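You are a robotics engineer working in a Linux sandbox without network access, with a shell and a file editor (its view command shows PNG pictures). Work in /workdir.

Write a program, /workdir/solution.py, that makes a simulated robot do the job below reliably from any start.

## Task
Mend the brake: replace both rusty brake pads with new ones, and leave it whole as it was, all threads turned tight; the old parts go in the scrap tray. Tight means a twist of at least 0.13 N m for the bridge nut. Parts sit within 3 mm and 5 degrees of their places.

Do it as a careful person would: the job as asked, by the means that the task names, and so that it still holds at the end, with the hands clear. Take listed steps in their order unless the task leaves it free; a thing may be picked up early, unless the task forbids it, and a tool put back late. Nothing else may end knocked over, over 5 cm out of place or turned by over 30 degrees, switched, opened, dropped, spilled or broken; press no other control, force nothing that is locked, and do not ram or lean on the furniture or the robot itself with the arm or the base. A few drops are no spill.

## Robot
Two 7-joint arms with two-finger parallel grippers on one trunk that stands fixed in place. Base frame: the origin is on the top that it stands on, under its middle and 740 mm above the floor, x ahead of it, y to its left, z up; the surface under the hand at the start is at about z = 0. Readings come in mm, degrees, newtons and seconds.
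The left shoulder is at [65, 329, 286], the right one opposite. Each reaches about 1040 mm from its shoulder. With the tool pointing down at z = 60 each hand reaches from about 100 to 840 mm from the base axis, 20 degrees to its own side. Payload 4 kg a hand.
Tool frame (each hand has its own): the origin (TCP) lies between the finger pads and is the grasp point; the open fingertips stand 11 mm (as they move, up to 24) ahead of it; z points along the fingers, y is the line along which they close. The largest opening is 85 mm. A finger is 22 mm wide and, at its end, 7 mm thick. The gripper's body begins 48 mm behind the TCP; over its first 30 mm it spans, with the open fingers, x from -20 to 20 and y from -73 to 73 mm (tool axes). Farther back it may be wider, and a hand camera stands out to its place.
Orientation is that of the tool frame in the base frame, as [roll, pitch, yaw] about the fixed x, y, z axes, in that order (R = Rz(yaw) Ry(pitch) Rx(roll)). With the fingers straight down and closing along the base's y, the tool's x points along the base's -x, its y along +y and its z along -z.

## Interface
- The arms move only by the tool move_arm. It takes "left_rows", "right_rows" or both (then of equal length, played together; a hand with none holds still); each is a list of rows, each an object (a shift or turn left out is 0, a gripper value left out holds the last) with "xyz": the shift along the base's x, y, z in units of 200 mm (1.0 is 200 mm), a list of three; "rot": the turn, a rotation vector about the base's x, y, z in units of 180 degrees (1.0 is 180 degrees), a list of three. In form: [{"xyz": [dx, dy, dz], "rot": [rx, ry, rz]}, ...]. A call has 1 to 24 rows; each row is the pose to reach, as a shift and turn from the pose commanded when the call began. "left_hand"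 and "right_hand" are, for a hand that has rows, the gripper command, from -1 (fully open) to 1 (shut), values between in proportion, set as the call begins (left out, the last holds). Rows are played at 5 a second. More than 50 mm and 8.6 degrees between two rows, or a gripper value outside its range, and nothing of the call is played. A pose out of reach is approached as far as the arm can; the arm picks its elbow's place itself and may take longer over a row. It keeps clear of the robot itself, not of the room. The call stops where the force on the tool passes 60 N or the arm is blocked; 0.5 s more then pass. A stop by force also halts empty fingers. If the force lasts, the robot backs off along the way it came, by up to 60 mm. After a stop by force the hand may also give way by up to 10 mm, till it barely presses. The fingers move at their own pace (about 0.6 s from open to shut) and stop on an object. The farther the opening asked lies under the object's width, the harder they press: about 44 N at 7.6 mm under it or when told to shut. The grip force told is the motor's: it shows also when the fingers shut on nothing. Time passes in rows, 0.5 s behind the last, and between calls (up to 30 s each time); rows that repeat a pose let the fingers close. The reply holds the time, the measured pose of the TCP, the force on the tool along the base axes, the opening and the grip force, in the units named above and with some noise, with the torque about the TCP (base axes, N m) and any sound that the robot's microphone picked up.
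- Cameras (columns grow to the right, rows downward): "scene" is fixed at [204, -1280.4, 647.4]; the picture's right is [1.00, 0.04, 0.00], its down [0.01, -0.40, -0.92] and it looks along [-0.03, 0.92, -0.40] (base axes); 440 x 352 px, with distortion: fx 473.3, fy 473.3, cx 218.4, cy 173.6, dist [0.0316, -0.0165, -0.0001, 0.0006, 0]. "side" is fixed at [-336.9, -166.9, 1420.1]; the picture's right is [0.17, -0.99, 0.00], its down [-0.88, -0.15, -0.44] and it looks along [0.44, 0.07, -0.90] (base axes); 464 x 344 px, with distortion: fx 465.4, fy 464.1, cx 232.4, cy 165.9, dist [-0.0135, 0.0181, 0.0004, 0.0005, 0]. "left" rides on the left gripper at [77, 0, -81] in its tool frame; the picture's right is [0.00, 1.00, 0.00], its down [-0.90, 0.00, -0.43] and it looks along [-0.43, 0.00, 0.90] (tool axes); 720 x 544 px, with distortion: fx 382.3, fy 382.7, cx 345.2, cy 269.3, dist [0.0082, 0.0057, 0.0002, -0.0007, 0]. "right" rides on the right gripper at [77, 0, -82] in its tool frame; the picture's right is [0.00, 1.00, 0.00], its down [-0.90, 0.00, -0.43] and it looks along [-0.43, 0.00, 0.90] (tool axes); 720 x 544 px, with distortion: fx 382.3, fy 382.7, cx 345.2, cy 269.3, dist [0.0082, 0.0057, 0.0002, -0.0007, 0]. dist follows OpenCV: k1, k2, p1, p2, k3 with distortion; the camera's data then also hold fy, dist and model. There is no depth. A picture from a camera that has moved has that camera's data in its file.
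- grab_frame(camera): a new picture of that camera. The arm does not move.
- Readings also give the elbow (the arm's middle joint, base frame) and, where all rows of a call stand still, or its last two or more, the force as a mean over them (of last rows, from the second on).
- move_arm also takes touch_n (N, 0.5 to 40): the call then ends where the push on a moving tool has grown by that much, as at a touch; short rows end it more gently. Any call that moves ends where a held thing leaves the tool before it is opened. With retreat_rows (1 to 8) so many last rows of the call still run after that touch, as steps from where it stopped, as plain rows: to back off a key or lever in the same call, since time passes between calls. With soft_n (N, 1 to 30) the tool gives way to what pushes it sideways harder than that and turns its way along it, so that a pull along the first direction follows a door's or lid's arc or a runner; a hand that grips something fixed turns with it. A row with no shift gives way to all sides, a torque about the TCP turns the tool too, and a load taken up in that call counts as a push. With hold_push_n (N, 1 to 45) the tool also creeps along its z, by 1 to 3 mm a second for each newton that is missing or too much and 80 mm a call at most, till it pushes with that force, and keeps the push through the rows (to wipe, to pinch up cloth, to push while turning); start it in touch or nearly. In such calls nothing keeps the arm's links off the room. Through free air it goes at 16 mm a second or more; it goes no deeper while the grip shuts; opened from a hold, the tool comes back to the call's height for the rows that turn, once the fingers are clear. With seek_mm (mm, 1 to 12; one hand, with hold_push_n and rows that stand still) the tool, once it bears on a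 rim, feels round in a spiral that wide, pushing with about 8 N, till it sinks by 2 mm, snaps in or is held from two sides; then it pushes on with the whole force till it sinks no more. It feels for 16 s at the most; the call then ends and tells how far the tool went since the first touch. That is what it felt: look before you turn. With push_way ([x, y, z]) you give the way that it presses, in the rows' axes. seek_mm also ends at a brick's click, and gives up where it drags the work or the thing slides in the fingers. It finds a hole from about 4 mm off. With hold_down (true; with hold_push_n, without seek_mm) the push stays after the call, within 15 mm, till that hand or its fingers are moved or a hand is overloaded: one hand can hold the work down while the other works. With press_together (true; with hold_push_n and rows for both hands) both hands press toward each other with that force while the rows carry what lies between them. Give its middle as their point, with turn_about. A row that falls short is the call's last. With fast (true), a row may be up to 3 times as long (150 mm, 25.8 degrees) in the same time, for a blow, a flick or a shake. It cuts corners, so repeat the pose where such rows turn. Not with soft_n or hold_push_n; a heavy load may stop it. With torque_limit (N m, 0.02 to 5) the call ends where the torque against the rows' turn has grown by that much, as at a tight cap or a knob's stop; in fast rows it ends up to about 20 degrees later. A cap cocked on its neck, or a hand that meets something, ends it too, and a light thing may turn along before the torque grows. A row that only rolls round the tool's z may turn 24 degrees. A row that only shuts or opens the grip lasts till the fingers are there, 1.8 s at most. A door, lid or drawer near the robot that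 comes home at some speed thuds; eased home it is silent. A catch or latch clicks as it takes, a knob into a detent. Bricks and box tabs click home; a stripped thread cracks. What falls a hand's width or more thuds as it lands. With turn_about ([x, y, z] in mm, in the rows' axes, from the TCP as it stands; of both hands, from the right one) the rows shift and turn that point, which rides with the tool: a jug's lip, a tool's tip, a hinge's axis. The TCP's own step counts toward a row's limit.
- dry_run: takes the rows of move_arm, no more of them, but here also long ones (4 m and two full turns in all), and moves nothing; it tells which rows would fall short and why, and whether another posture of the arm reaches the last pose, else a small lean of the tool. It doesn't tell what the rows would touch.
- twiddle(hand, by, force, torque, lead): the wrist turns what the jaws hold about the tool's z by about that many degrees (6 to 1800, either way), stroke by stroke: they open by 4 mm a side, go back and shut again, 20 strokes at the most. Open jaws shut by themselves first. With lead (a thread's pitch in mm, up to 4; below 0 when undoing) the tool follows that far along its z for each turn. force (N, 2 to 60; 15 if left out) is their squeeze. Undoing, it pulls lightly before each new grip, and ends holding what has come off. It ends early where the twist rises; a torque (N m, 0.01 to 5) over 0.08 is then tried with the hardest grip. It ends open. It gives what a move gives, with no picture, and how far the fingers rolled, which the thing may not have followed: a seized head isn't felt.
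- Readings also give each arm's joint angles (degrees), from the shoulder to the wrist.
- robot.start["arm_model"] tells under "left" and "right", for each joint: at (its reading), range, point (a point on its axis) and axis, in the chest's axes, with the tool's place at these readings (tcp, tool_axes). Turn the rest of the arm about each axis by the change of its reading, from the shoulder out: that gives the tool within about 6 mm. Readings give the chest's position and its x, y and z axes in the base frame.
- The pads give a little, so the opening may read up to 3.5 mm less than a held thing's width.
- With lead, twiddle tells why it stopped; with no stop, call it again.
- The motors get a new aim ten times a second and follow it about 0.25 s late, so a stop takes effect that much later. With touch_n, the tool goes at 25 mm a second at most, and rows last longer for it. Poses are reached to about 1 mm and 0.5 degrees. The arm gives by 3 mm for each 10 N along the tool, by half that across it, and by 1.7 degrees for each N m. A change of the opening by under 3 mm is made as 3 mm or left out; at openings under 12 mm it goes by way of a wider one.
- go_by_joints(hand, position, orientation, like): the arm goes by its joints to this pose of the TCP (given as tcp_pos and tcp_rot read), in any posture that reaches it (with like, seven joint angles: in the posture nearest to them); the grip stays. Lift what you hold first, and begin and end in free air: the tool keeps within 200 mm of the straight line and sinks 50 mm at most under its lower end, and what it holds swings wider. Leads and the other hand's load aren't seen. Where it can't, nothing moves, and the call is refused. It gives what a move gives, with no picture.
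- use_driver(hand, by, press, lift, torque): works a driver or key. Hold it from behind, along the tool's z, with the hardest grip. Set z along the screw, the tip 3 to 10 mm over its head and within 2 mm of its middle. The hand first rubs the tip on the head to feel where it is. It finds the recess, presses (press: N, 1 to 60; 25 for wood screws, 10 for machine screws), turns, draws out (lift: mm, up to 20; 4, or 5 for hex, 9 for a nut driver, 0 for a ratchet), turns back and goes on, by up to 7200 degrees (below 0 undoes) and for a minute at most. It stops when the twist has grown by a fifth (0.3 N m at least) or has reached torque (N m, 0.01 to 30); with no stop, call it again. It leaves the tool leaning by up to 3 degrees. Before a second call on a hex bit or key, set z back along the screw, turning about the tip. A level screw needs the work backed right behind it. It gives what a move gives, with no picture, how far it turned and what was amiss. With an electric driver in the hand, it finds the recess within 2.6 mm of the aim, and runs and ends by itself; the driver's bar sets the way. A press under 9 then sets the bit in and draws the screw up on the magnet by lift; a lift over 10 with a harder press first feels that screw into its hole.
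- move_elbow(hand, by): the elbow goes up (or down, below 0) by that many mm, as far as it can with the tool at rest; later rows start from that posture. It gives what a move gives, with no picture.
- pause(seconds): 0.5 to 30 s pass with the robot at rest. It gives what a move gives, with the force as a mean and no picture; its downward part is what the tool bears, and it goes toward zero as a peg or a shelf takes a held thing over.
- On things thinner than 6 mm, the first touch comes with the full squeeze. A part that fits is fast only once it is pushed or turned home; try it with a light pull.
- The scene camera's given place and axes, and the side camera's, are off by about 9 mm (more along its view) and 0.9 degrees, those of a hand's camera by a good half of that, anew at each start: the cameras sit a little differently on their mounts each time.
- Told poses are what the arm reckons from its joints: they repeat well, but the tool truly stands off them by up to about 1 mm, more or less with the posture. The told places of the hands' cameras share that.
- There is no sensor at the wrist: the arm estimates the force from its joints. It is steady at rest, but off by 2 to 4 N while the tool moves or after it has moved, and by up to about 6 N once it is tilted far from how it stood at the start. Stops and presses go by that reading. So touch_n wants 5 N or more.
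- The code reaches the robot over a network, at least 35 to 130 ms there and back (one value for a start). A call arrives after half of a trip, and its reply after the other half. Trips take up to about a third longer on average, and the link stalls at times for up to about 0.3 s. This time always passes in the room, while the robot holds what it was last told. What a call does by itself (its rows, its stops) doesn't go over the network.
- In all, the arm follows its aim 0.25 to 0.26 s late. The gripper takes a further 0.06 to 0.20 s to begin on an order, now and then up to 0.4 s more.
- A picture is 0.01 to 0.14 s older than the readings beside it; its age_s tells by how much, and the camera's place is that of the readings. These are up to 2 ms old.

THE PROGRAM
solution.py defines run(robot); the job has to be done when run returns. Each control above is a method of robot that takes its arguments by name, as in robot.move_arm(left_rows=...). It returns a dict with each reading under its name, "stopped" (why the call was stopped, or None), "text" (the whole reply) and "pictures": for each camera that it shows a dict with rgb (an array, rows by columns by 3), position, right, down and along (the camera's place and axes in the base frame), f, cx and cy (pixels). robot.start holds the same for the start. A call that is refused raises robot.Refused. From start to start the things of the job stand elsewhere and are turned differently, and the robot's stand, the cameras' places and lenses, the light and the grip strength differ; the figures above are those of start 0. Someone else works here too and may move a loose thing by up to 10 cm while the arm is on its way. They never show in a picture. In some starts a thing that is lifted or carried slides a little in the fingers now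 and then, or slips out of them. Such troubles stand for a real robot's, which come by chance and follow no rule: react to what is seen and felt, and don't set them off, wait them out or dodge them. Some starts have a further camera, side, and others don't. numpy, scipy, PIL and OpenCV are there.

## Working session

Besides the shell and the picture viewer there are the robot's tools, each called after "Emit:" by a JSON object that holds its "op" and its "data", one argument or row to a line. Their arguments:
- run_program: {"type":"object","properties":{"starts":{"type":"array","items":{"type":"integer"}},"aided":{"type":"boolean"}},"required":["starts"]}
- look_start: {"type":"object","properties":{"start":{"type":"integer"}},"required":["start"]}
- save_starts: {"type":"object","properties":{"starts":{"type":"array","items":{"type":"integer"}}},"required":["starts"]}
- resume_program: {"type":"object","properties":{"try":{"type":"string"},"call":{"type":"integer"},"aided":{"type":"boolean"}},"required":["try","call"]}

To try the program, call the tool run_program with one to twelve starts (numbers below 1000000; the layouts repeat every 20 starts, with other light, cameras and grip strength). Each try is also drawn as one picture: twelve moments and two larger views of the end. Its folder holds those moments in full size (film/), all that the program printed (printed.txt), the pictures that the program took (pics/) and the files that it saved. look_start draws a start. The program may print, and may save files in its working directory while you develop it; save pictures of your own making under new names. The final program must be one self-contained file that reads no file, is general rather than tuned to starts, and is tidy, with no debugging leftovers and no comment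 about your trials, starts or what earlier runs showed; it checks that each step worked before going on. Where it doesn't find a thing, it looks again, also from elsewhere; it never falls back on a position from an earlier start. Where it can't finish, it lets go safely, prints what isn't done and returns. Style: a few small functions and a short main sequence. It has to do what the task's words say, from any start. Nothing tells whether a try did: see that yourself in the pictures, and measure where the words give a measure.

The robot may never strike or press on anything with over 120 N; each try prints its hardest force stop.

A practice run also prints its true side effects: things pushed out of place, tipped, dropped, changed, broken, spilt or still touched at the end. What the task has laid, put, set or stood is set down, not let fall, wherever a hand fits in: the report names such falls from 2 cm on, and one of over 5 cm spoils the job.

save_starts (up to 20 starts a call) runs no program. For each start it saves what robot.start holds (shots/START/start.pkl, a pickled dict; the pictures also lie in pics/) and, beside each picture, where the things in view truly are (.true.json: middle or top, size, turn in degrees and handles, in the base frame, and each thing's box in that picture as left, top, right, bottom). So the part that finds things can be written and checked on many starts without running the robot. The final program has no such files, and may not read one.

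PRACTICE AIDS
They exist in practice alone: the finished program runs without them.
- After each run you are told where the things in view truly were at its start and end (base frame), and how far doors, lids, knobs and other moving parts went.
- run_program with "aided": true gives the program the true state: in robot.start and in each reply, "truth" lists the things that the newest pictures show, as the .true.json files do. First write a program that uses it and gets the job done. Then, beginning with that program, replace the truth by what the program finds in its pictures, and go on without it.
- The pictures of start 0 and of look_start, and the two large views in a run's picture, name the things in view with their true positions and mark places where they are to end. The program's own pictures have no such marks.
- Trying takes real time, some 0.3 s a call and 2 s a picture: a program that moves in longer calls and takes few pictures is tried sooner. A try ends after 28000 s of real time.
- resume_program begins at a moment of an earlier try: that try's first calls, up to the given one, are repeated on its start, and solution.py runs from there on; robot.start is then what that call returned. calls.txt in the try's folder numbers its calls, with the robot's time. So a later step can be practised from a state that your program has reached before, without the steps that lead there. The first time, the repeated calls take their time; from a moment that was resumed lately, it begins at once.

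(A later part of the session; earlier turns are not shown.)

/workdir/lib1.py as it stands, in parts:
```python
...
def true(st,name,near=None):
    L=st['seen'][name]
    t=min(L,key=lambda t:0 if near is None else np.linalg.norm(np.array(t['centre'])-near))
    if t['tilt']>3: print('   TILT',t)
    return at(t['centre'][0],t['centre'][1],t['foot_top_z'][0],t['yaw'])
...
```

```bash
cd /workdir && ls && cat aided.py && ls runs && cat mont.py pr.sh
```

```text
aided.py
lib0.py
lib1.py
mont.py
pics
pr.sh
probe1.py
probe2.py
runs
shots
solution.py
start0
v
import numpy as np, cv2, pickle, json, time
from scipy.spatial.transform import Rotation as Rot
np.set_printoptions(precision=1,suppress=True,linewidth=200)
LOG=[]
def wrap(a): return (a+180)%360-180
def rz(a): return Rot.from_euler('z',a,degrees=True).as_matrix()
def ry(a): return Rot.from_euler('y',a,degrees=True).as_matrix()
def frame(p,R=np.eye(3)):
    T=np.eye(4); T[:3,:3]=R; T[:3,3]=p; return T
def at(x,y,z,yaw=0): return frame((x,y,z),rz(yaw))
FLIP=np.diag([1.,-1,-1])
def tool(p,h,tilt=0): return frame(p,rz(h)@FLIP@ry(tilt))
def heading(T): return np.degrees(np.arctan2(T[0,1],-T[1,1]))
def yaw_of(T): return np.degrees(np.arctan2(T[1,0],T[0,0]))
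def up(T,dz): return at(0,0,dz)@T
def inv(T): return np.linalg.inv(T)
class Arm:
    def __init__(s,robot,side,state):
        s.robot,s.side,s.st=robot,side,state
        s.sign=1 if side=='left' else -1
        s.base=np.array([60,330.*s.sign])
    def get(s,k): return np.array(s.st['r'][f'{s.side}_{k}'])
    @property
    def T(s): return frame(s.get('tcp_pos'),Rot.from_euler('xyz',s.get('tcp_rot'),degrees=True).as_matrix())
    def az(s,p): return np.degrees(np.arctan2(p[1]-s.base[1],p[0]-s.base[0]))
    def twist(s,T): return wrap(heading(T)-s.az(T[:3,3]))
    def twist_now(s):
        q=-s.sign*s.get('joint angles')[6]
        return q+wrap(s.twist(s.T)-q)
    def play(s,rows,w=None,**kw):
        a={s.side+'_rows':[{'xyz':list(np.array(d,float)/200),'rot':list(np.array(r,float)/180)} for d,r in rows]}
        if w is not None: a[s.side+'_hand']=float(np.clip(1-2*w/85,-1,1))
        r=s.st['r']=s.robot.move_arm(**a,**kw)
        extra=[l for l in r['text'].split('\n') if not l.startswith(('left_','right_','t:','chest','left j','right j')) and 'as was asked' not in l]
        if extra: print('   !!',r['t'],extra)
        return r
    def rows_to(s,T0,T,turn):
        d=T[:3,3]-T0[:3,3]
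        rest=Rot.from_matrix(rz(-turn)@T[:3,:3]@T0[:3,:3].T).as_rotvec()
        n=max(1,int(np.ceil(max(np.linalg.norm(d)/48,(np.hypot(turn,np.degrees(np.linalg.norm(rest))))/8.2))))
        return [frame(T0[:3,3]+d*k/n,rz(turn*k/n)@Rot.from_rotvec(rest*k/n).as_matrix()@T0[:3,:3]) for k in range(1,n+1)]
    def go(s,T,w=None,via=()):
        T0=s.T; tw=s.twist_now(); poses=[]
        for W in list(via)+[T]:
            far=np.linalg.norm(W[:3,3]-T0[:3,3])>1e9
            turn=wrap(heading(W)-heading(T0))
            new=tw+turn-wrap(s.az(W[:3,3])-s.az(T0[:3,3]))
            if abs(new)>185 and abs(turn)>12:
                turn-=360*np.sign(new); new-=360*np.sign(new)
            poses+=s.rows_to(T0,W,turn); T0=W; tw=new
        while poses:
            T0=s.T; part,poses=poses[:22],poses[22:]
            r=s.play([(P[:3,3]-T0[:3,3],Rot.from_matrix(P[:3,:3]@T0[:3,:3].T).as_rotvec(degrees=True)) for P in part],w)
            if r['stopped']: break
        e=np.linalg.norm(s.T[:3,3]-T[:3,3])
        if e>2.5: print('   SHORT',s.side,e,T[:3,3],s.T[:3,3],s.get('joint angles'))
    def travel(s,T,w=None,z=270):
        T0=s.T; via=[]
        if np.linalg.norm(T0[:2,3]-T[:2,3])>15 or abs(wrap(heading(T0)-heading(T)))>15:
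            if T0[2,3]<z-3: via.append(up(T0,z-T0[2,3]))
            if T[2,3]<z-3: via.append(up(T,z-T[2,3]))
        s.go(T,w,via)
    def shift(s,d,turn=0,w=None,step=45,hold=0,wait=0,astep=23.5,**kw):
        d=np.array(d,float); n=max(1,int(np.ceil(max(np.linalg.norm(d)/step,abs(turn)/astep))))
        rows=[((0,0,0),(0,0,0))]*wait+[(d*k/n,(0,0,turn*k/n)) for k in range(1,n+1)]
        return s.play(rows+rows[-1:]*hold,w,**kw)
    def grip(s,w): s.shift((0,0,0),w=w); return s.get('gripper_width')
    def say(s,tag):
        print(f"{s.st['r']['t']:.0f} {s.side[0]} {tag}: p{s.get('tcp_pos')} r{s.get('tcp_rot')} F{s.get('force')} Tz {s.get('wrist_torque')[2]} w{s.get('gripper_width')} q{s.get('joint angles').round()}", 'STOP' if s.st['r']['stopped'] else '')
    def look(s,tag):
        r=s.robot.grab_frame(camera=s.side); s.st['truth']=r['truth']
        LOG.append(dict(tag=tag,side=s.side,T=s.T,w=float(s.get('gripper_width')),truth=r['truth'],t=s.st['r']['t'],cam={k:v for k,v in r['pictures'][s.side].items() if k!='rgb'}))
        pickle.dump(LOG,open('log.pkl','wb'))
        for t in r['truth']:
            if 'centre' in t: s.st['seen'].setdefault(t['name'],[])
        for n in s.st['seen']:
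            L=[t for t in r['truth'] if t['name']==n]
            if L: s.st['seen'][n]=L
    def dry(s,T):
        T0=s.T
        turn=s.twist(T)-s.twist_now()+wrap(s.az(T[:3,3])-s.az(T0[:3,3]))
        d=T[:3,3]-T0[:3,3]; rot=[0,0,turn/180]
        rows=[{'xyz':[d[0]/200,d[1]/200,(270-T0[2,3])/200],'rot':rot},{'xyz':list(d/200),'rot':rot}]
        r=s.robot.dry_run(**{s.side+'_rows':rows}); print('   dry',s.side,T[:3,3],round(heading(T)),{k:v for k,v in r.items() if k not in('truth','pictures')})
        return r
def true(st,name,near=None):
    L=st['seen'][name]
    t=min(L,key=lambda t:0 if near is None else np.linalg.norm(np.array(t['centre'])-near))
    if t['tilt']>3: print('   TILT',t)
    return at(t['centre'][0],t['centre'][1],t['foot_top_z'][0],t['yaw'])
def stand(st): return true(st,'brake stand')@at(0,-5,0)
def show(st,name): print('    ',name,[(t['centre'],t['yaw'],t['tilt']) for t in st['truth'] if t['name']==name])

def run(robot):
    st={'r':robot.start,'seen':{}}
    L,R=Arm(robot,'left',st),Arm(robot,'right',st)
    def rest(a):
        a.travel(tool((20,560*a.sign,450),90*a.sign-60*a.sign),z=430); a.say('rest')
    def calibrate(a):
        B=stand(st); y=yaw_of(B)
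        hs=sorted([y+k*90 for k in range(4)],key=lambda h:abs(a.twist(tool(B[:3,3],h))))[:3]
        hs.sort(key=lambda h:a.twist(tool(B[:3,3],h))*np.sign(-a.twist_now()))
        for h,w in zip(hs,(85,50,27)):
            a.go(tool((0,0,270),h)+frame(B[:3,3]-rz(h)@[35,0,0],np.zeros((3,3)))-frame((0,0,0),np.zeros((3,3))),w); a.look('calib')
    def use(a):
        other=R if a is L else L
        if st.get('arm') is a: return
        rest(other); st['arm']=a
        if not hasattr(a,'ok'):
            a.travel(tool((260,60*a.sign,420),-50*a.sign,25),z=430); a.look('survey'); a.say('survey')
            if a is L:
                a.go(tool((300,180,420),-30,25)); a.look('survey')
                a.go(tool((260,-150,420),-90,25)); a.look('survey')
            calibrate(a); a.ok=True
    def setdown(a,T,w,tag):
        a.travel(up(T,50)); a.look('over '+tag)
        a.go(up(T,8)); a.shift((0,0,-16),step=4,touch_n=5); a.say('down '+tag)
        a.grip(w); a.shift((0,0,70)); a.look('left '+tag)
    def pick(a,name,near,G,w,tag,lift=40):
        T=true(st,name,near)@G
        a.travel(up(T,130) if T[2,3]<100 else up(T,45),w); a.look('find '+tag)
        T2=true(st,name,near)@G
        if np.linalg.norm(T2[:3,3]-T[:3,3])>3: print('   MOVED',tag,T[:3,3],T2[:3,3]); a.travel(up(T2,130),z=150)
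        T=T2
        if T[2,3]<100:
            a.go(up(T,40)); a.look('near '+tag); T2=true(st,name,T[:3,3])@G
            if np.linalg.norm(T2[:3,3]-T[:3,3])>3: print('   MOVED2',tag,T[:3,3],T2[:3,3]); a.go(up(T2,40))
            T=T2
        a.go(T); a.go(T); a.look('at '+tag); a.grip(0); a.say('got '+tag); show(st,name)
        if lift: a.shift((0,0,lift),step=5,touch_n=15); a.say('lifted'); a.look('held '+tag); show(st,name)
    def fit(a,name,place,G,w,tag,depth):
        T=stand(st)@place@G
        a.travel(up(T,depth+12)); a.look('hover '+tag); show(st,name)
        P=true(st,name,a.T[:3,3]); slide=(inv(a.T)@P@G)
        print('    slide',slide[:3,3],Rot.from_matrix(slide[:3,:3]).as_rotvec(degrees=True))
        T=stand(st)@place@G
        if np.linalg.norm(slide[:3,3])>1.6: T=T@inv(slide)
        a.go(up(T,depth+3)); a.go(up(T,depth+3)); a.look('aim '+tag)
        a.shift((0,0,-depth-7),step=4,touch_n=6); a.say(f'in {tag} want {T[2,3]:.1f}')
        if a.T[2,3]>T[2,3]+2.5 and name!='bridge nut':
            a.look('stuck '+tag); a.shift((0,0,0),hold=2,hold_push_n=8,seek_mm=3); a.say('seek')
        if w:
            a.grip(w); a.shift((0,0,50)); a.look('done '+tag); show(st,name)
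    use(L); a=L
    B=stand(st); y=yaw_of(B)
    nutG=lambda h: tool((0,0,28),h)
    spots={'n0':B@at(-50,150,0),'n1':B@at(-50,220,0),'bridge':B@at(-170,170,0),'clip':B@at(-170,240,0)}
    bridgeG=tool((-27,0,26),0); clipG=tool((-74,0,25.3),0)
    SW=270
    for k,u in enumerate((-47,47)):
        p=(stand(st)@at(u,0,180))[:3,3]
        h=min([30+60*i for i in range(6)],key=lambda h:abs(wrap(a.twist(tool(p,y+h))+SW/2)))
        pick(a,'bridge nut',p,nutG(h),26,'nut',lift=0)
        total=0
        for i in range(12):
            a.shift((0,0,1.25*SW/360),SW,w=0,wait=4 if i else 0); total+=SW
            if total>=2100:
                a.shift((0,0,3),hold=2); a.say(f'pull {total}')
                if a.get('force')[2]>-4: break
                a.shift((0,0,-3))
            a.shift((0,0,0),-SW,w=26,wait=4)
            if i in(3,6): a.look('turning')
        a.shift((0,0,25),step=5,touch_n=8); a.look('held nut'); show(st,'bridge nut')
        S=spots[f'n{k}'][:3,3]
        setdown(a,tool(S+[0,0,28],a.az(S)+60),28,'nut')
    pick(a,'black caliper bridge',None,bridgeG,34,'bridge'); setdown(a,spots['bridge']@bridgeG,34,'bridge')
    pick(a,'pad retainer clip',None,clipG,34,'clip'); setdown(a,spots['clip']@clipG,34,'clip')
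    padG=lambda h: tool((0,-4.5,71),h)
    slot={-1:at(0,-12,111,0),1:at(0,12,111,180)}
    tray=true(st,'scrap tray')
    def rad(a,T): return np.linalg.norm(T[:2,3]-a.base)
    for side in (-1,1):
        opts=[(a,tray@at(x,yy,4)) for a in (R,L) for x in (40,0,-40) for yy in (side*25,)]
        a,S=next((a,S) for a,S in opts if 240<rad(a,S)<715)
        use(a); P=stand(st)@slot[side]
        h=min((0,180),key=lambda h:abs(a.twist(P@padG(h))))
        pick(a,'rusty brake pad',P[:3,3]+[0,0,34],padG(h),18,'old',lift=55)
        hh=min((0,180),key=lambda k:abs(a.twist(S@at(0,0,0,k)@padG(h))))
        a.travel(up(S@at(0,0,0,hh)@padG(h),190)); a.look('tray'); 
        S=true(st,'scrap tray')@inv(tray)@S
        setdown(a,S@at(0,0,0,hh)@padG(h),20,'old')
    for side in (-1,1):
        pads=[t for t in st['seen']['new brake pad'] if t['centre'][2]<60]
        if not pads: a.travel(tool((260,-150,420),90*-a.sign,25)); a.look('survey'); pads=[t for t in st['seen']['new brake pad'] if t['centre'][2]<60]
        c=np.array(pads[0]['centre']); P=true(st,'new brake pad',c)
        a=R if rad(R,P)>235 else L
        keep=st['seen']['new brake pad']; use(a); st['seen']['new brake pad']=keep
        h=min((0,180),key=lambda h:max(abs(a.twist(P@padG(h))),abs(a.twist(stand(st)@slot[side]@padG(h)))))
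        a.travel(up(P@padG(h),200)); a.dry(P@padG(h))
        pick(a,'new brake pad',c,padG(h),18,'new')
        keep=st['seen']['new brake pad']
        fit(a,'new brake pad',slot[side],padG(h),18,'new',43)
        st['seen']['new brake pad']=keep
    use(L); a=L
    def refind(name,S):
        a.travel(up(S@tool((0,0,0),0),250)); a.look('search '+name)
    refind('clip',spots['clip'])
    pick(a,'pad retainer clip',None,clipG,34,'clip'); fit(a,'pad retainer clip',at(0,0,154),clipG,34,'clip',26)
    refind('bridge',spots['bridge'])
    pick(a,'black caliper bridge',None,bridgeG,34,'bridge'); fit(a,'black caliper bridge',at(0,0,156),bridgeG,34,'bridge',24)
    for k,u in enumerate((-47,47)):
        refind('nut',spots[f'n{k}'])
        c=min([t['centre'] for t in st['seen']['bridge nut'] if t['centre'][2]<60],key=lambda c:np.linalg.norm(c-spots[f'n{k}'][:3,3])); P=true(st,'bridge nut',c)
        h=min([30+60*i for i in range(6)],key=lambda h:abs(wrap(a.twist(P@nutG(h))-60)))
        pick(a,'bridge nut',c,nutG(h),28,'nut')
        p=(stand(st)@at(u,0,0))[:3,3]
        fit(a,'bridge nut',at(u,0,175.5,a.az(p)+SW/2-h-yaw_of(stand(st))),nutG(h),None,'nut',4.5)
        a.shift((0,0,-1)); total=0
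        for i in range(12):
            h0=heading(a.T)
            if i: a.grip(0)
            r=a.shift((0,0,-1.25*SW/360),-SW,**({'torque_limit':0.3} if total>1500 else {})); did=(h0-heading(a.T))%360; total+=did
            a.say(f'turn {total:.0f}'); 
            if r['stopped']: break
            if i==1:
                a.shift((0,0,3),hold=2); a.say('pull'); a.shift((0,0,-3))
            a.shift((0,0,0),SW,w=26,wait=4)
            if i in(1,5): a.look('turning'); show(st,'bridge nut')
        a.shift((0,0,0),hold=3); a.say('hold')
        for i in range(3): a.shift((0,0,0),-1.5,hold=2); a.say('more')
        a.grip(26); a.say('open'); a.shift((0,0,45)); a.look('done nut'); show(st,'bridge nut')
    a.travel(up(stand(st)@tool((-30,0,0),0),300),85); a.look('final')
002_start0
003_start0
004_start0
005_start0
006_start0
007_start0
008_start4
008_start6
009_start1
009_start10
009_start2
009_start3
009_start5
009_start7
009_start8
009_start9
import sys,cv2,numpy as np
# usage: mont.py out cols scale files...
out,cols,sc=sys.argv[1],int(sys.argv[2]),float(sys.argv[3])
ims=[]
for f in sys.argv[4:]:
    im=cv2.imread(f); im=cv2.resize(im,(int(720*sc),int(544*sc)),interpolation=cv2.INTER_AREA if sc<1 else cv2.INTER_CUBIC)
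    cv2.putText(im,'/'.join(f.split('/')[-3:]).replace('/pics',''),(4,14),0,0.45,(0,255,255),1); ims.append(im)
while len(ims)%cols: ims.append(ims[0]*0)
cv2.imwrite(out,np.vstack([np.hstack(ims[i:i+cols]) for i in range(0,len(ims),cols)]))
sed -e 's/tcp_//g; s/gripper_//g; s/| [a-z]* joints allow[^|]*//; s/wrist_//; s/| joint angles[^|]*//; s/mean force/mf/' $1/printed.txt | cut -c1-${2:-330}
```

```bash
cd /workdir && cat probe2.py; ls runs/008_start4 runs/008_start4/pics runs/009_start1/pics; cat shots/0/pics/*scene.true.json | head -100
```

```text
def run(robot):
    st={'r':robot.start,'seen':{}}
    L,R=Arm(robot,'left',st),Arm(robot,'right',st); a=L
    R.travel(tool((20,-560,450),-30),z=430)
    a.travel(tool((260,60,420),-50,25),z=430); a.look('survey')
    B=stand(st); y=yaw_of(B); p=(B@at(-47,0,196))[:3,3]
    h=min([y+30+60*i for i in range(6)],key=lambda h:abs(wrap(a.twist(tool(p,h))+20)))
    T=tool(p,h); a.travel(up(T,40),26); a.look('a'); a.go(T); a.go(T); a.look('b'); a.grip(0); a.say('grip')
    def tq(tag):
        n=[t for t in st['r']['truth'] if t['name']=='bridge nut']; n=min(n,key=lambda t:np.linalg.norm(np.array(t['centre'])-p)); s=[t for t in st['r']['truth'] if t['name']=='brake stand'][0]
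        print(tag,round(wrap(heading(a.T)-h),1),a.get('wrist_torque')[2],a.get('gripper_width'),n['yaw'],s['yaw'],s['centre'][:2],[l for l in st['r']['text'].split('\n') if not l.startswith(('left','right','t:','chest'))])
    for i in range(4): a.shift((0,0,0),1.5,hold=1); tq('undo')
    a.shift((0,0,0),30); tq('undo')
    a.shift((0,0,0),-10); tq('do')
    a.shift((0,0,0),-60,astep=3,torque_limit=0.25); tq('limit')
    for i in range(8): a.shift((0,0,0),-2,hold=1); tq('do')
    a.grip(26); tq('open')
    a.grip(0); tq('shut')
    for i in range(4): a.shift((0,0,0),1.5,hold=1); tq('undo')
    a.shift((0,0,0),30); tq('undo')
    st['r']=robot.twiddle(hand='left',by=120,torque=0.25,lead=1.25); tq('twiddle')
    a.grip(0); tq('shut')
    for i in range(4): a.shift((0,0,0),1.5,hold=1); tq('undo')
    a.grip(26); a.look('c')
runs/008_start4:
calls.txt
film
film.png
log.pkl
pics
printed.txt
solution.py

runs/008_start4/pics:
000_left.json
000_left.png
000_right.json
000_right.png
000_scene.json
000_scene.png
000_side.json
000_side.png
005_left.json
005_left.png
008_left.json
008_left.png
010_left.json
010_left.png
013_left.json
013_left.png
015_left.json
015_left.png
018_left.json
018_left.png
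022_left.json
022_left.png
025_left.json
025_left.png
043_left.json
043_left.png
055_left.json
055_left.png
066_left.json
066_left.png
068_left.json
068_left.png
074_left.json
074_left.png
078_left.json
078_left.png
081_left.json
081_left.png
095_left.json
095_left.png
105_left.json
105_left.png
115_left.json
115_left.png
117_left.json
117_left.png
122_left.json
122_left.png
125_left.json
125_left.png
128_left.json
128_left.png
131_left.json
131_left.png
133_left.json
133_left.png
138_left.json
138_left.png
141_left.json
141_left.png
144_left.json
144_left.png
147_left.json
147_left.png
149_left.json
149_left.png
154_left.json
154_left.png
158_right.json
158_right.png
160_right.json
160_right.png
162_right.json
162_right.png
164_right.json
164_right.png
168_right.json
168_right.png
171_right.json
171_right.png
174_right.json
174_right.png
177_right.json
177_right.png
179_right.json
179_right.png
185_right.json
185_right.png
188_right.json
188_right.png
191_right.json
191_right.png
194_right.json
194_right.png
198_right.json
198_right.png
200_right.json
200_right.png
205_right.json
205_right.png
210_right.json
210_right.png
212_right.json
212_right.png
216_right.json
216_right.png
219_right.json
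219_right.png
221_right.json
221_right.png
224_right.json
224_right.png
228_right.json
228_right.png
232_right.json
232_right.png
234_right.json
234_right.png
238_right.json
238_right.png
241_right.json
241_right.png
244_right.json
244_right.png
247_right.json
247_right.png
251_right.json
251_right.png
256_left.json
256_left.png
258_left.json
258_left.png
260_left.json
260_left.png
263_left.json
263_left.png
266_left.json
266_left.png
268_left.json
268_left.png
271_left.json
271_left.png
276_left.json
276_left.png
278_left.json
278_left.png
280_left.json
280_left.png
282_left.json
282_left.png
285_left.json
285_left.png
288_left.json
288_left.png
290_left.json
290_left.png
293_left.json
293_left.png
298_left.json
298_left.png
300_left.json
300_left.png
302_left.json
302_left.png
304_left.json
304_left.png
307_left.json
307_left.png
310_left.json
310_left.png
312_left.json
312_left.png
315_left.json
315_left.png
326_left.json
326_left.png
341_left.json
341_left.png
357_left.json
357_left.png
359_left.json
359_left.png
361_left.json
361_left.png
363_left.json
363_left.png
366_left.json
366_left.png
369_left.json
369_left.png
371_left.json
371_left.png
374_left.json
374_left.png
385_left.json
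385_left.png
399_left.json
399_left.png
415_left.json
415_left.png
417_left.json
417_left.png

runs/009_start1/pics:
000_left.json
000_left.png
000_right.json
000_right.png
000_scene.json
000_scene.png
000_side.json
000_side.png
004_left.json
004_left.png
006_left.json
006_left.png
009_left.json
009_left.png
047_left.json
047_left.png
{"time_s": 0.0, "things": [{"name": "new brake pad", "centre": [193.0, -154.0, 42.0], "size": [60.0, 14.0, 68.0], "yaw": -68.0, "tilt": 0, "foot_top_z": [8.0, 76.0], "box": [222, 200, 235, 226]}, {"name": "new brake pad", "centre": [245.0, -133.0, 42.0], "size": [60.0, 14.0, 68.0], "yaw": -68.0, "tilt": 0, "foot_top_z": [8.0, 76.0], "box": [241, 197, 254, 222]}, {"name": "pad retainer clip", "centre": [250.0, 50.0, 164.0], "size": [156.0, 20.0, 20.0], "yaw": -90.0, "tilt": 0, "foot_top_z": [154.0, 174.0], "box": [247, 150, 255, 157]}, {"name": "black caliper bridge", "centre": [250.0, 50.0, 162.0], "size": [124.0, 22.0, 12.0], "yaw": -90.0, "tilt": 0, "foot_top_z": [156.0, 168.0], "box": [246, 136, 255, 154]}, {"name": "bridge nut", "centre": [250.0, 97.0, 180.0], "size": [17.0, 20.0, 24.0], "yaw": -90.0, "tilt": 0, "foot_top_z": [168.0, 192.0], "box": [247, 130, 253, 139]}, {"name": "bridge nut", "centre": [250.0, 3.0, 180.0], "size": [17.0, 20.0, 24.0], "yaw": -90.0, "tilt": 0, "foot_top_z": [168.0, 192.0], "box": [248, 140, 254, 150]}, {"name": "rusty brake pad", "centre": [238.0, 50.0, 145.0], "size": [60.0, 14.0, 68.0], "yaw": -90.0, "tilt": 0, "foot_top_z": [111.0, 179.0], "box": [244, 138, 247, 152]}, {"name": "rusty brake pad", "centre": [262.0, 50.0, 145.0], "size": [60.0, 14.0, 68.0], "yaw": 90.0, "tilt": 0, "foot_top_z": [111.0, 179.0], "box": [254, 139, 258, 152]}, {"name": "scrap", "top": [260.0, 320.0, 4.0], "size": [164.0, 124.0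], "yaw": -90.0}, {"name": "brake stand", "centre": [255.0, 50.0, 90.0], "size": [220.0, 150.0, 180.0], "yaw": -90.0, "tilt": 0, "foot_top_z": [0.0, 180.0], "box": [225, 140, 277, 212]}, {"name": "scrap tray", "centre": [260.0, 320.0, 18.0], "size": [170.0, 130.0, 35.0], "yaw": -90.0, "tilt": 0, "foot_top_z": [0.0, 35.0], "box": [231, 144, 267, 170]}, {"name": "slotted pad block", "centre": [219.0, -143.0, 11.0], "size": [84.0, 96.0, 22.0], "yaw": -68.0, "tilt": 0, "foot_top_z": [0.0, 22.0], "box": [217, 209, 261, 236]}, {"name": "black spin-on filter", "centre": [600.0, 470.0, 41.0], "size": [76.0, 76.0, 82.0], "yaw": -90.0, "tilt": 0, "foot_top_z": [0.0, 82.0], "box": [327, 128, 349, 153]}]}
```

```bash
cd /workdir && python3 -c "
import pickle,glob
L=pickle.load(open('runs/008_start4/log.pkl','rb'))
fs=[f for f in sorted(glob.glob('runs/008_start4/pics/*.png')) if '/000_' not in f]
for i,(l,f) in enumerate(zip(L,fs)): print(i,f[-13:],l['tag'],l['T'][:3,3].round(),l['w'],end=' | ')
"; python3 mont.py v/m.png 3 0.75 runs/008_start4/pics/{005,008,010,013,015,018,022,025,066}_left.png
```

```text
0 /005_left.png survey [260.  60. 420.] 85.2 | 1 /008_left.png survey [300. 180. 420.] 85.2 | 2 /010_left.png survey [ 261. -149.  421.] 85.2 | 3 /013_left.png calib [343. -81. 269.] 85.2 | 4 /015_left.png calib [293. -82. 270.] 50.4 | 5 /018_left.png calib [ 294. -131.  270.] 27.2 | 6 /022_left.png find nut [285. -73. 241.] 27.2 | 7 /025_left.png at nut [284. -72. 196.] 27.2 | 8 /043_left.png turning [285. -73. 199.] 26.4 | 9 /055_left.png turning [286. -73. 202.] 26.0 | 10 /066_left.png held nut [284. -72. 232.] 16.8 | 11 /068_left.png over nut [389.  36.  77.] 16.8 | 12 /074_left.png left nut [389.  36.  98.] 28.1 | 13 /078_left.png find nut [ 350. -139.  241.] 25.2 | 14 /081_left.png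 at nut [ 351. -139.  196.] 25.2 | 15 /095_left.png turning [ 351. -138.  199.] 26.4 | 16 /105_left.png turning [ 351. -138.  202.] 26.0 | 17 /115_left.png held nut [ 351. -138.  232.] 16.8 | 18 /117_left.png over nut [438.  84.  77.] 16.8 | 19 /122_left.png left nut [439.  87.  97.] 28.1 | 20 /125_left.png find bridge [300. -88. 228.] 34.0 | 21 /128_left.png at bridge [299. -86. 182.] 34.0 | 22 /131_left.png held bridge [299. -87. 223.] 22.0 | 23 /133_left.png over bridge [299. 155.  75.] 22.0 | 24 /138_left.png left bridge [300. 154.  96.] 34.0 | 25 /141_left.png find clip [266. -54. 224.] 34.0 | 26 /144_left.png at clip [265. -54. 180.] 34.0 | 27 /147_left.png held clip [266. -54. 219.] 20.0 | 28 /149_left.png over clip [316. 238.  76.] 20.0 | 29 /154_left.png left clip [316. 236.  96.] 34.0 | 30 158_right.png survey [260. -60. 420.] 85.2 | 31 160_right.png calib [292. -81. 270.] 85.2 | 32 162_right.png calib [ 292. -130.  270.] 50.4 | 33 164_right.png calib [ 343. -130.  270.] 27.2 | 34 168_right.png find old [ 305. -118.  226.] 18.4 | 35 171_right.png at old [ 306. -117.  182.] 18.4 | 36 174_right.png held old [ 306. -116.  238.] 4.8 | 37 177_right.png tray [147.  50. 265.] 4.8 | 38 179_right.png over old [148.  49. 125.] 4.8 | 39 185_right.png left old [148.  49. 146.] 20.0 | 40 188_right.png find old [329. -95. 227.] 16.8 | 41 191_right.png at old [330. -95. 183.] 16.8 | 42 194_right.png held old [329. -94. 238.] 4.8 | 43 198_right.png tray [177.  78. 264.] 4.8 | 44 200_right.png over old [176.  78. 125.] 4.8 | 45 205_right.png left old [177.  79. 145.] 20.0 | 46 210_right.png find new [ 376. -345.  210.] 16.8 | 47 212_right.png near new [ 376. -345.  118.] 16.8 | 48 216_right.png at new [ 377. -344.   78.] 16.8 | 49 219_right.png held new [ 378. -344.  119.] 4.8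 | 50 221_right.png hover new [ 306. -117.  237.] 4.8 | 51 224_right.png aim new [ 305. -116.  228.] 4.8 | 52 228_right.png done new [ 305. -117.  232.] 18.0 | 53 232_right.png find new [ 428. -325.  209.] 18.0 | 54 234_right.png near new [ 428. -324.  118.] 18.0 | 55 238_right.png at new [ 429. -325.   79.] 18.0 | 56 241_right.png held new [ 429. -324.  119.] 4.8 | 57 244_right.png hover new [329. -94. 236.] 4.8 | 58 247_right.png aim new [329. -94. 229.] 4.8 | 59 251_right.png done new [329. -94. 233.] 18.0 | 60 /256_left.png search clip [367. 185. 250.] 34.0 | 61 /258_left.png find clip [316. 235. 156.] 34.0 | 62 /260_left.png near clip [316. 236.  65.] 34.0 | 63 /263_left.png at clip [317. 236.  25.] 34.0 | 64 /266_left.png held clip [317. 236.  65.] 20.0 | 65 /268_left.png hover clip [264. -53. 217.] 20.0 | 66 /271_left.png aim clip [265. -54. 209.] 20.0 | 67 /276_left.png done clip [265. -54. 226.] 34.0 | 68 /278_left.png search bridge [318. 135. 250.] 34.0 | 69 /280_left.png find bridge [299. 153. 155.] 34.0 | 70 /282_left.png near bridge [300. 152.  67.] 34.0 | 71 /285_left.png at bridge [300. 152.  25.] 34.0 | 72 /288_left.png held bridge [300. 152.  66.] 22.0 | 73 /290_left.png hover bridge [299. -86. 218.] 22.0 | 74 /293_left.png aim bridge [298. -86. 209.] 22.0 | 75 /298_left.png done bridge [298. -86. 229.] 34.0 | 76 /300_left.png search nut [390.  36. 250.] 34.0 | 77 /302_left.png find nut [389.  35. 158.] 28.1 | 78 /304_left.png near nut [389.  36.  68.] 28.1 | 79 /307_left.png at nut [389.  36.  28.] 28.1 | 80 /310_left.png held nut [390.  35.  68.] 16.8 | 81 /312_left.png hover nut [284. -73. 220.] 16.8 | 82 /315_left.png aim nut [284. -72. 211.] 16.8 | 83 /326_left.png turning [284. -72. 201.] 26.4 | 84 /341_left.png turning [284. -73. 197.] 26.4 | 85 /357_left.png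 done nut [286. -73. 239.] 26.0 | 86 /359_left.png search nut [438.  85. 251.] 26.0 | 87 /361_left.png find nut [440.  87. 157.] 29.1 | 88 /363_left.png near nut [439.  86.  69.] 29.1 | 89 /366_left.png at nut [439.  86.  28.] 29.1 | 90 /369_left.png held nut [439.  85.  68.] 16.8 | 91 /371_left.png hover nut [ 351. -138.  220.] 16.8 | 92 /374_left.png aim nut [ 350. -139.  211.] 16.8 | 93 /385_left.png turning [ 350. -138.  200.] 26.4 | 94 /399_left.png turning [ 350. -139.  196.] 26.4 | 95 /415_left.png done nut [ 351. -138.  240.] 26.0 | 96 /417_left.png final [296. -84. 300.] 84.8 | 
```

View /workdir/v/m.png

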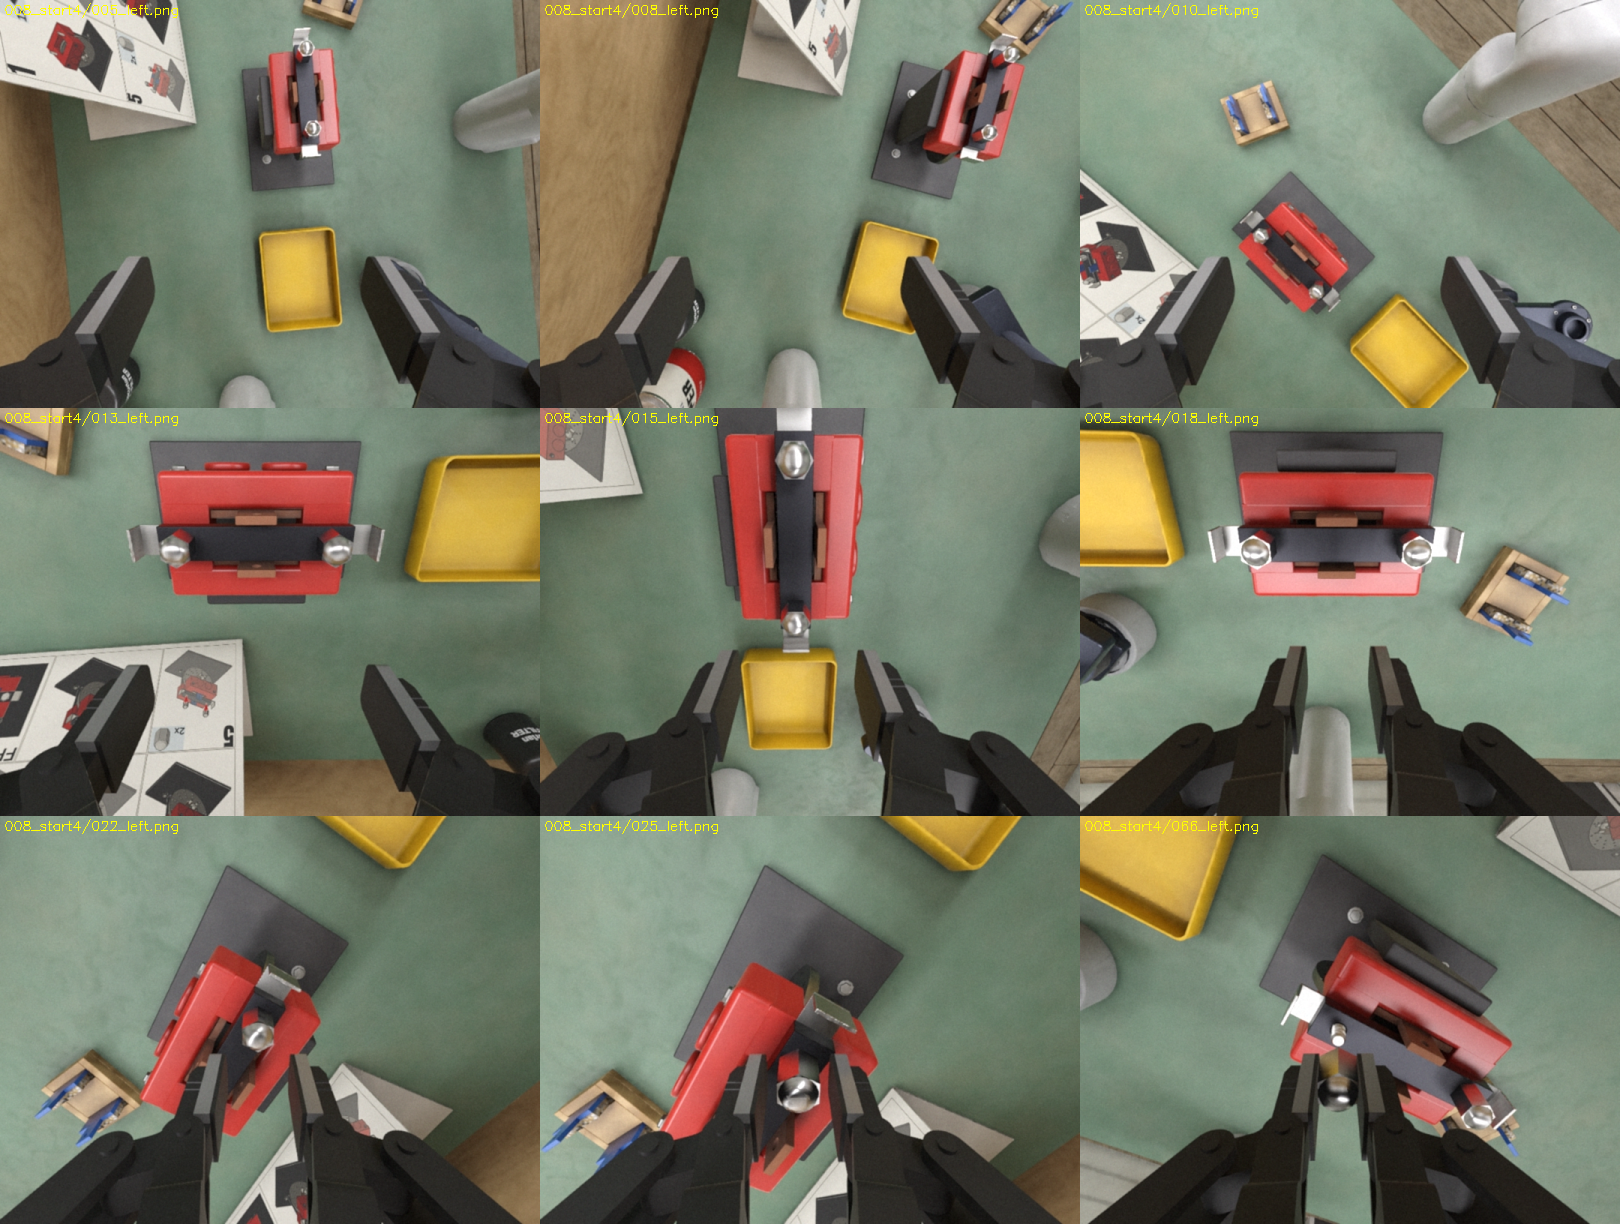

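```bash
cd /workdir && P=runs/008_start4/pics; python3 mont.py v/m.png 3 0.75 $P/{125,131,141,147}_left.png $P/{160,168,174,177,210}_right.png;  python3 mont.py v/m2.png 3 0.75 $P/{212,219,221,228}_right.png $P/{256,258,260,268,276}_left.png; python3 mont.py v/m3.png 3 0.75 $P/{278,280,282,290,300,302,304,312,417}_left.png
python3 - <<'E'
import json,glob
for s in range(20):
    t=json.load(open(glob.glob(f'/workdir/shots/{s}/pics/*scene.true.json')[0]))['things']
    print(s,[(x['name'][:6],x['centre'],x['yaw'],x['foot_top_z'][0]) for x in t if x['name'] in('brake stand','scrap tray','slotted pad block')])
E
```

```text
0 [('brake ', [255.0, 50.0, 90.0], -90.0, 0.0), ('scrap ', [260.0, 320.0, 18.0], -90.0, 0.0), ('slotte', [219.0, -143.0, 11.0], -68.0, 0.0)]
1 [('slotte', [254.0, -343.0, 11.0], -112.0, 0.0), ('brake ', [155.0, -100.0, 90.0], -90.0, 0.0)]
2 [('brake ', [255.0, 100.0, 90.0], -90.0, 0.0), ('slotte', [222.0, -160.0, 11.0], -84.0, 0.0), ('scrap ', [260.0, 370.0, 18.0], -90.0, 0.0)]
3 [('brake ', [205.0, 50.0, 90.0], -90.0, 0.0), ('scrap ', [210.0, 320.0, 18.0], -90.0, 0.0), ('slotte', [210.0, -250.0, 11.0], -103.0, 0.0)]
4 [('brake ', [322.0, -102.0, 90.0], -45.0, 0.0), ('slotte', [407.0, -333.0, 11.0], -69.0, 0.0)]
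5 [('brake ', [255.0, 50.0, 90.0], -90.0, 0.0), ('slotte', [320.0, -196.0, 11.0], -67.0, 0.0), ('scrap ', [260.0, 320.0, 18.0], -90.0, 0.0)]
6 [('brake ', [205.0, -50.0, 90.0], -90.0, 0.0)]
7 [('brake ', [205.0, 50.0, 90.0], -90.0, 0.0), ('scrap ', [210.0, 320.0, 18.0], -90.0, 0.0)]
8 [('brake ', [255.0, 100.0, 90.0], -90.0, 0.0), ('slotte', [207.0, -134.0, 11.0], -60.0, 0.0), ('scrap ', [260.0, 370.0, 18.0], -90.0, 0.0)]
9 [('brake ', [322.0, -102.0, 90.0], -45.0, 0.0)]
10 [('brake ', [355.0, 100.0, 90.0], -90.0, 0.0), ('scrap ', [360.0, 370.0, 18.0], -90.0, 0.0), ('slotte', [228.0, -152.0, 11.0], -74.0, 0.0)]
11 [('slotte', [276.0, -294.0, 11.0], -92.0, 0.0), ('brake ', [205.0, -100.0, 90.0], -90.0, 0.0)]
12 [('brake ', [205.0, -50.0, 90.0], -90.0, 0.0), ('slotte', [298.0, -248.0, 11.0], -104.0, 0.0), ('scrap ', [210.0, 220.0, 18.0], -90.0, 0.0)]
13 [('slotte', [206.0, -333.0, 11.0], -111.0, 0.0), ('brake ', [155.0, -100.0, 90.0], -90.0, 0.0)]
14 [('brake ', [205.0, 50.0, 90.0], -90.0, 0.0)]
15 [('brake ', [205.0, -50.0, 90.0], -90.0, 0.0), ('scrap ', [210.0, 220.0, 18.0], -90.0, 0.0), ('slotte', [183.0, -283.0, 11.0], -88.0, 0.0)]
16 [('slotte', [289.0, -304.0, 11.0], -105.0, 0.0), ('brake ', [205.0, -50.0, 90.0], -90.0, 0.0)]
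17 [('slotte', [268.0, -332.0, 11.0], -90.0, 0.0), ('brake ', [205.0, -50.0, 90.0], -90.0, 0.0)]
18 [('brake ', [205.0, 50.0, 90.0], -90.0, 0.0), ('slotte', [132.0, -145.0, 11.0], -118.0, 0.0), ('scrap ', [210.0, 320.0, 18.0], -90.0, 0.0)]
19 [('brake ', [322.0, -102.0, 90.0], -45.0, 0.0), ('slotte', [440.0, -272.0, 11.0], -14.0, 0.0)]
```

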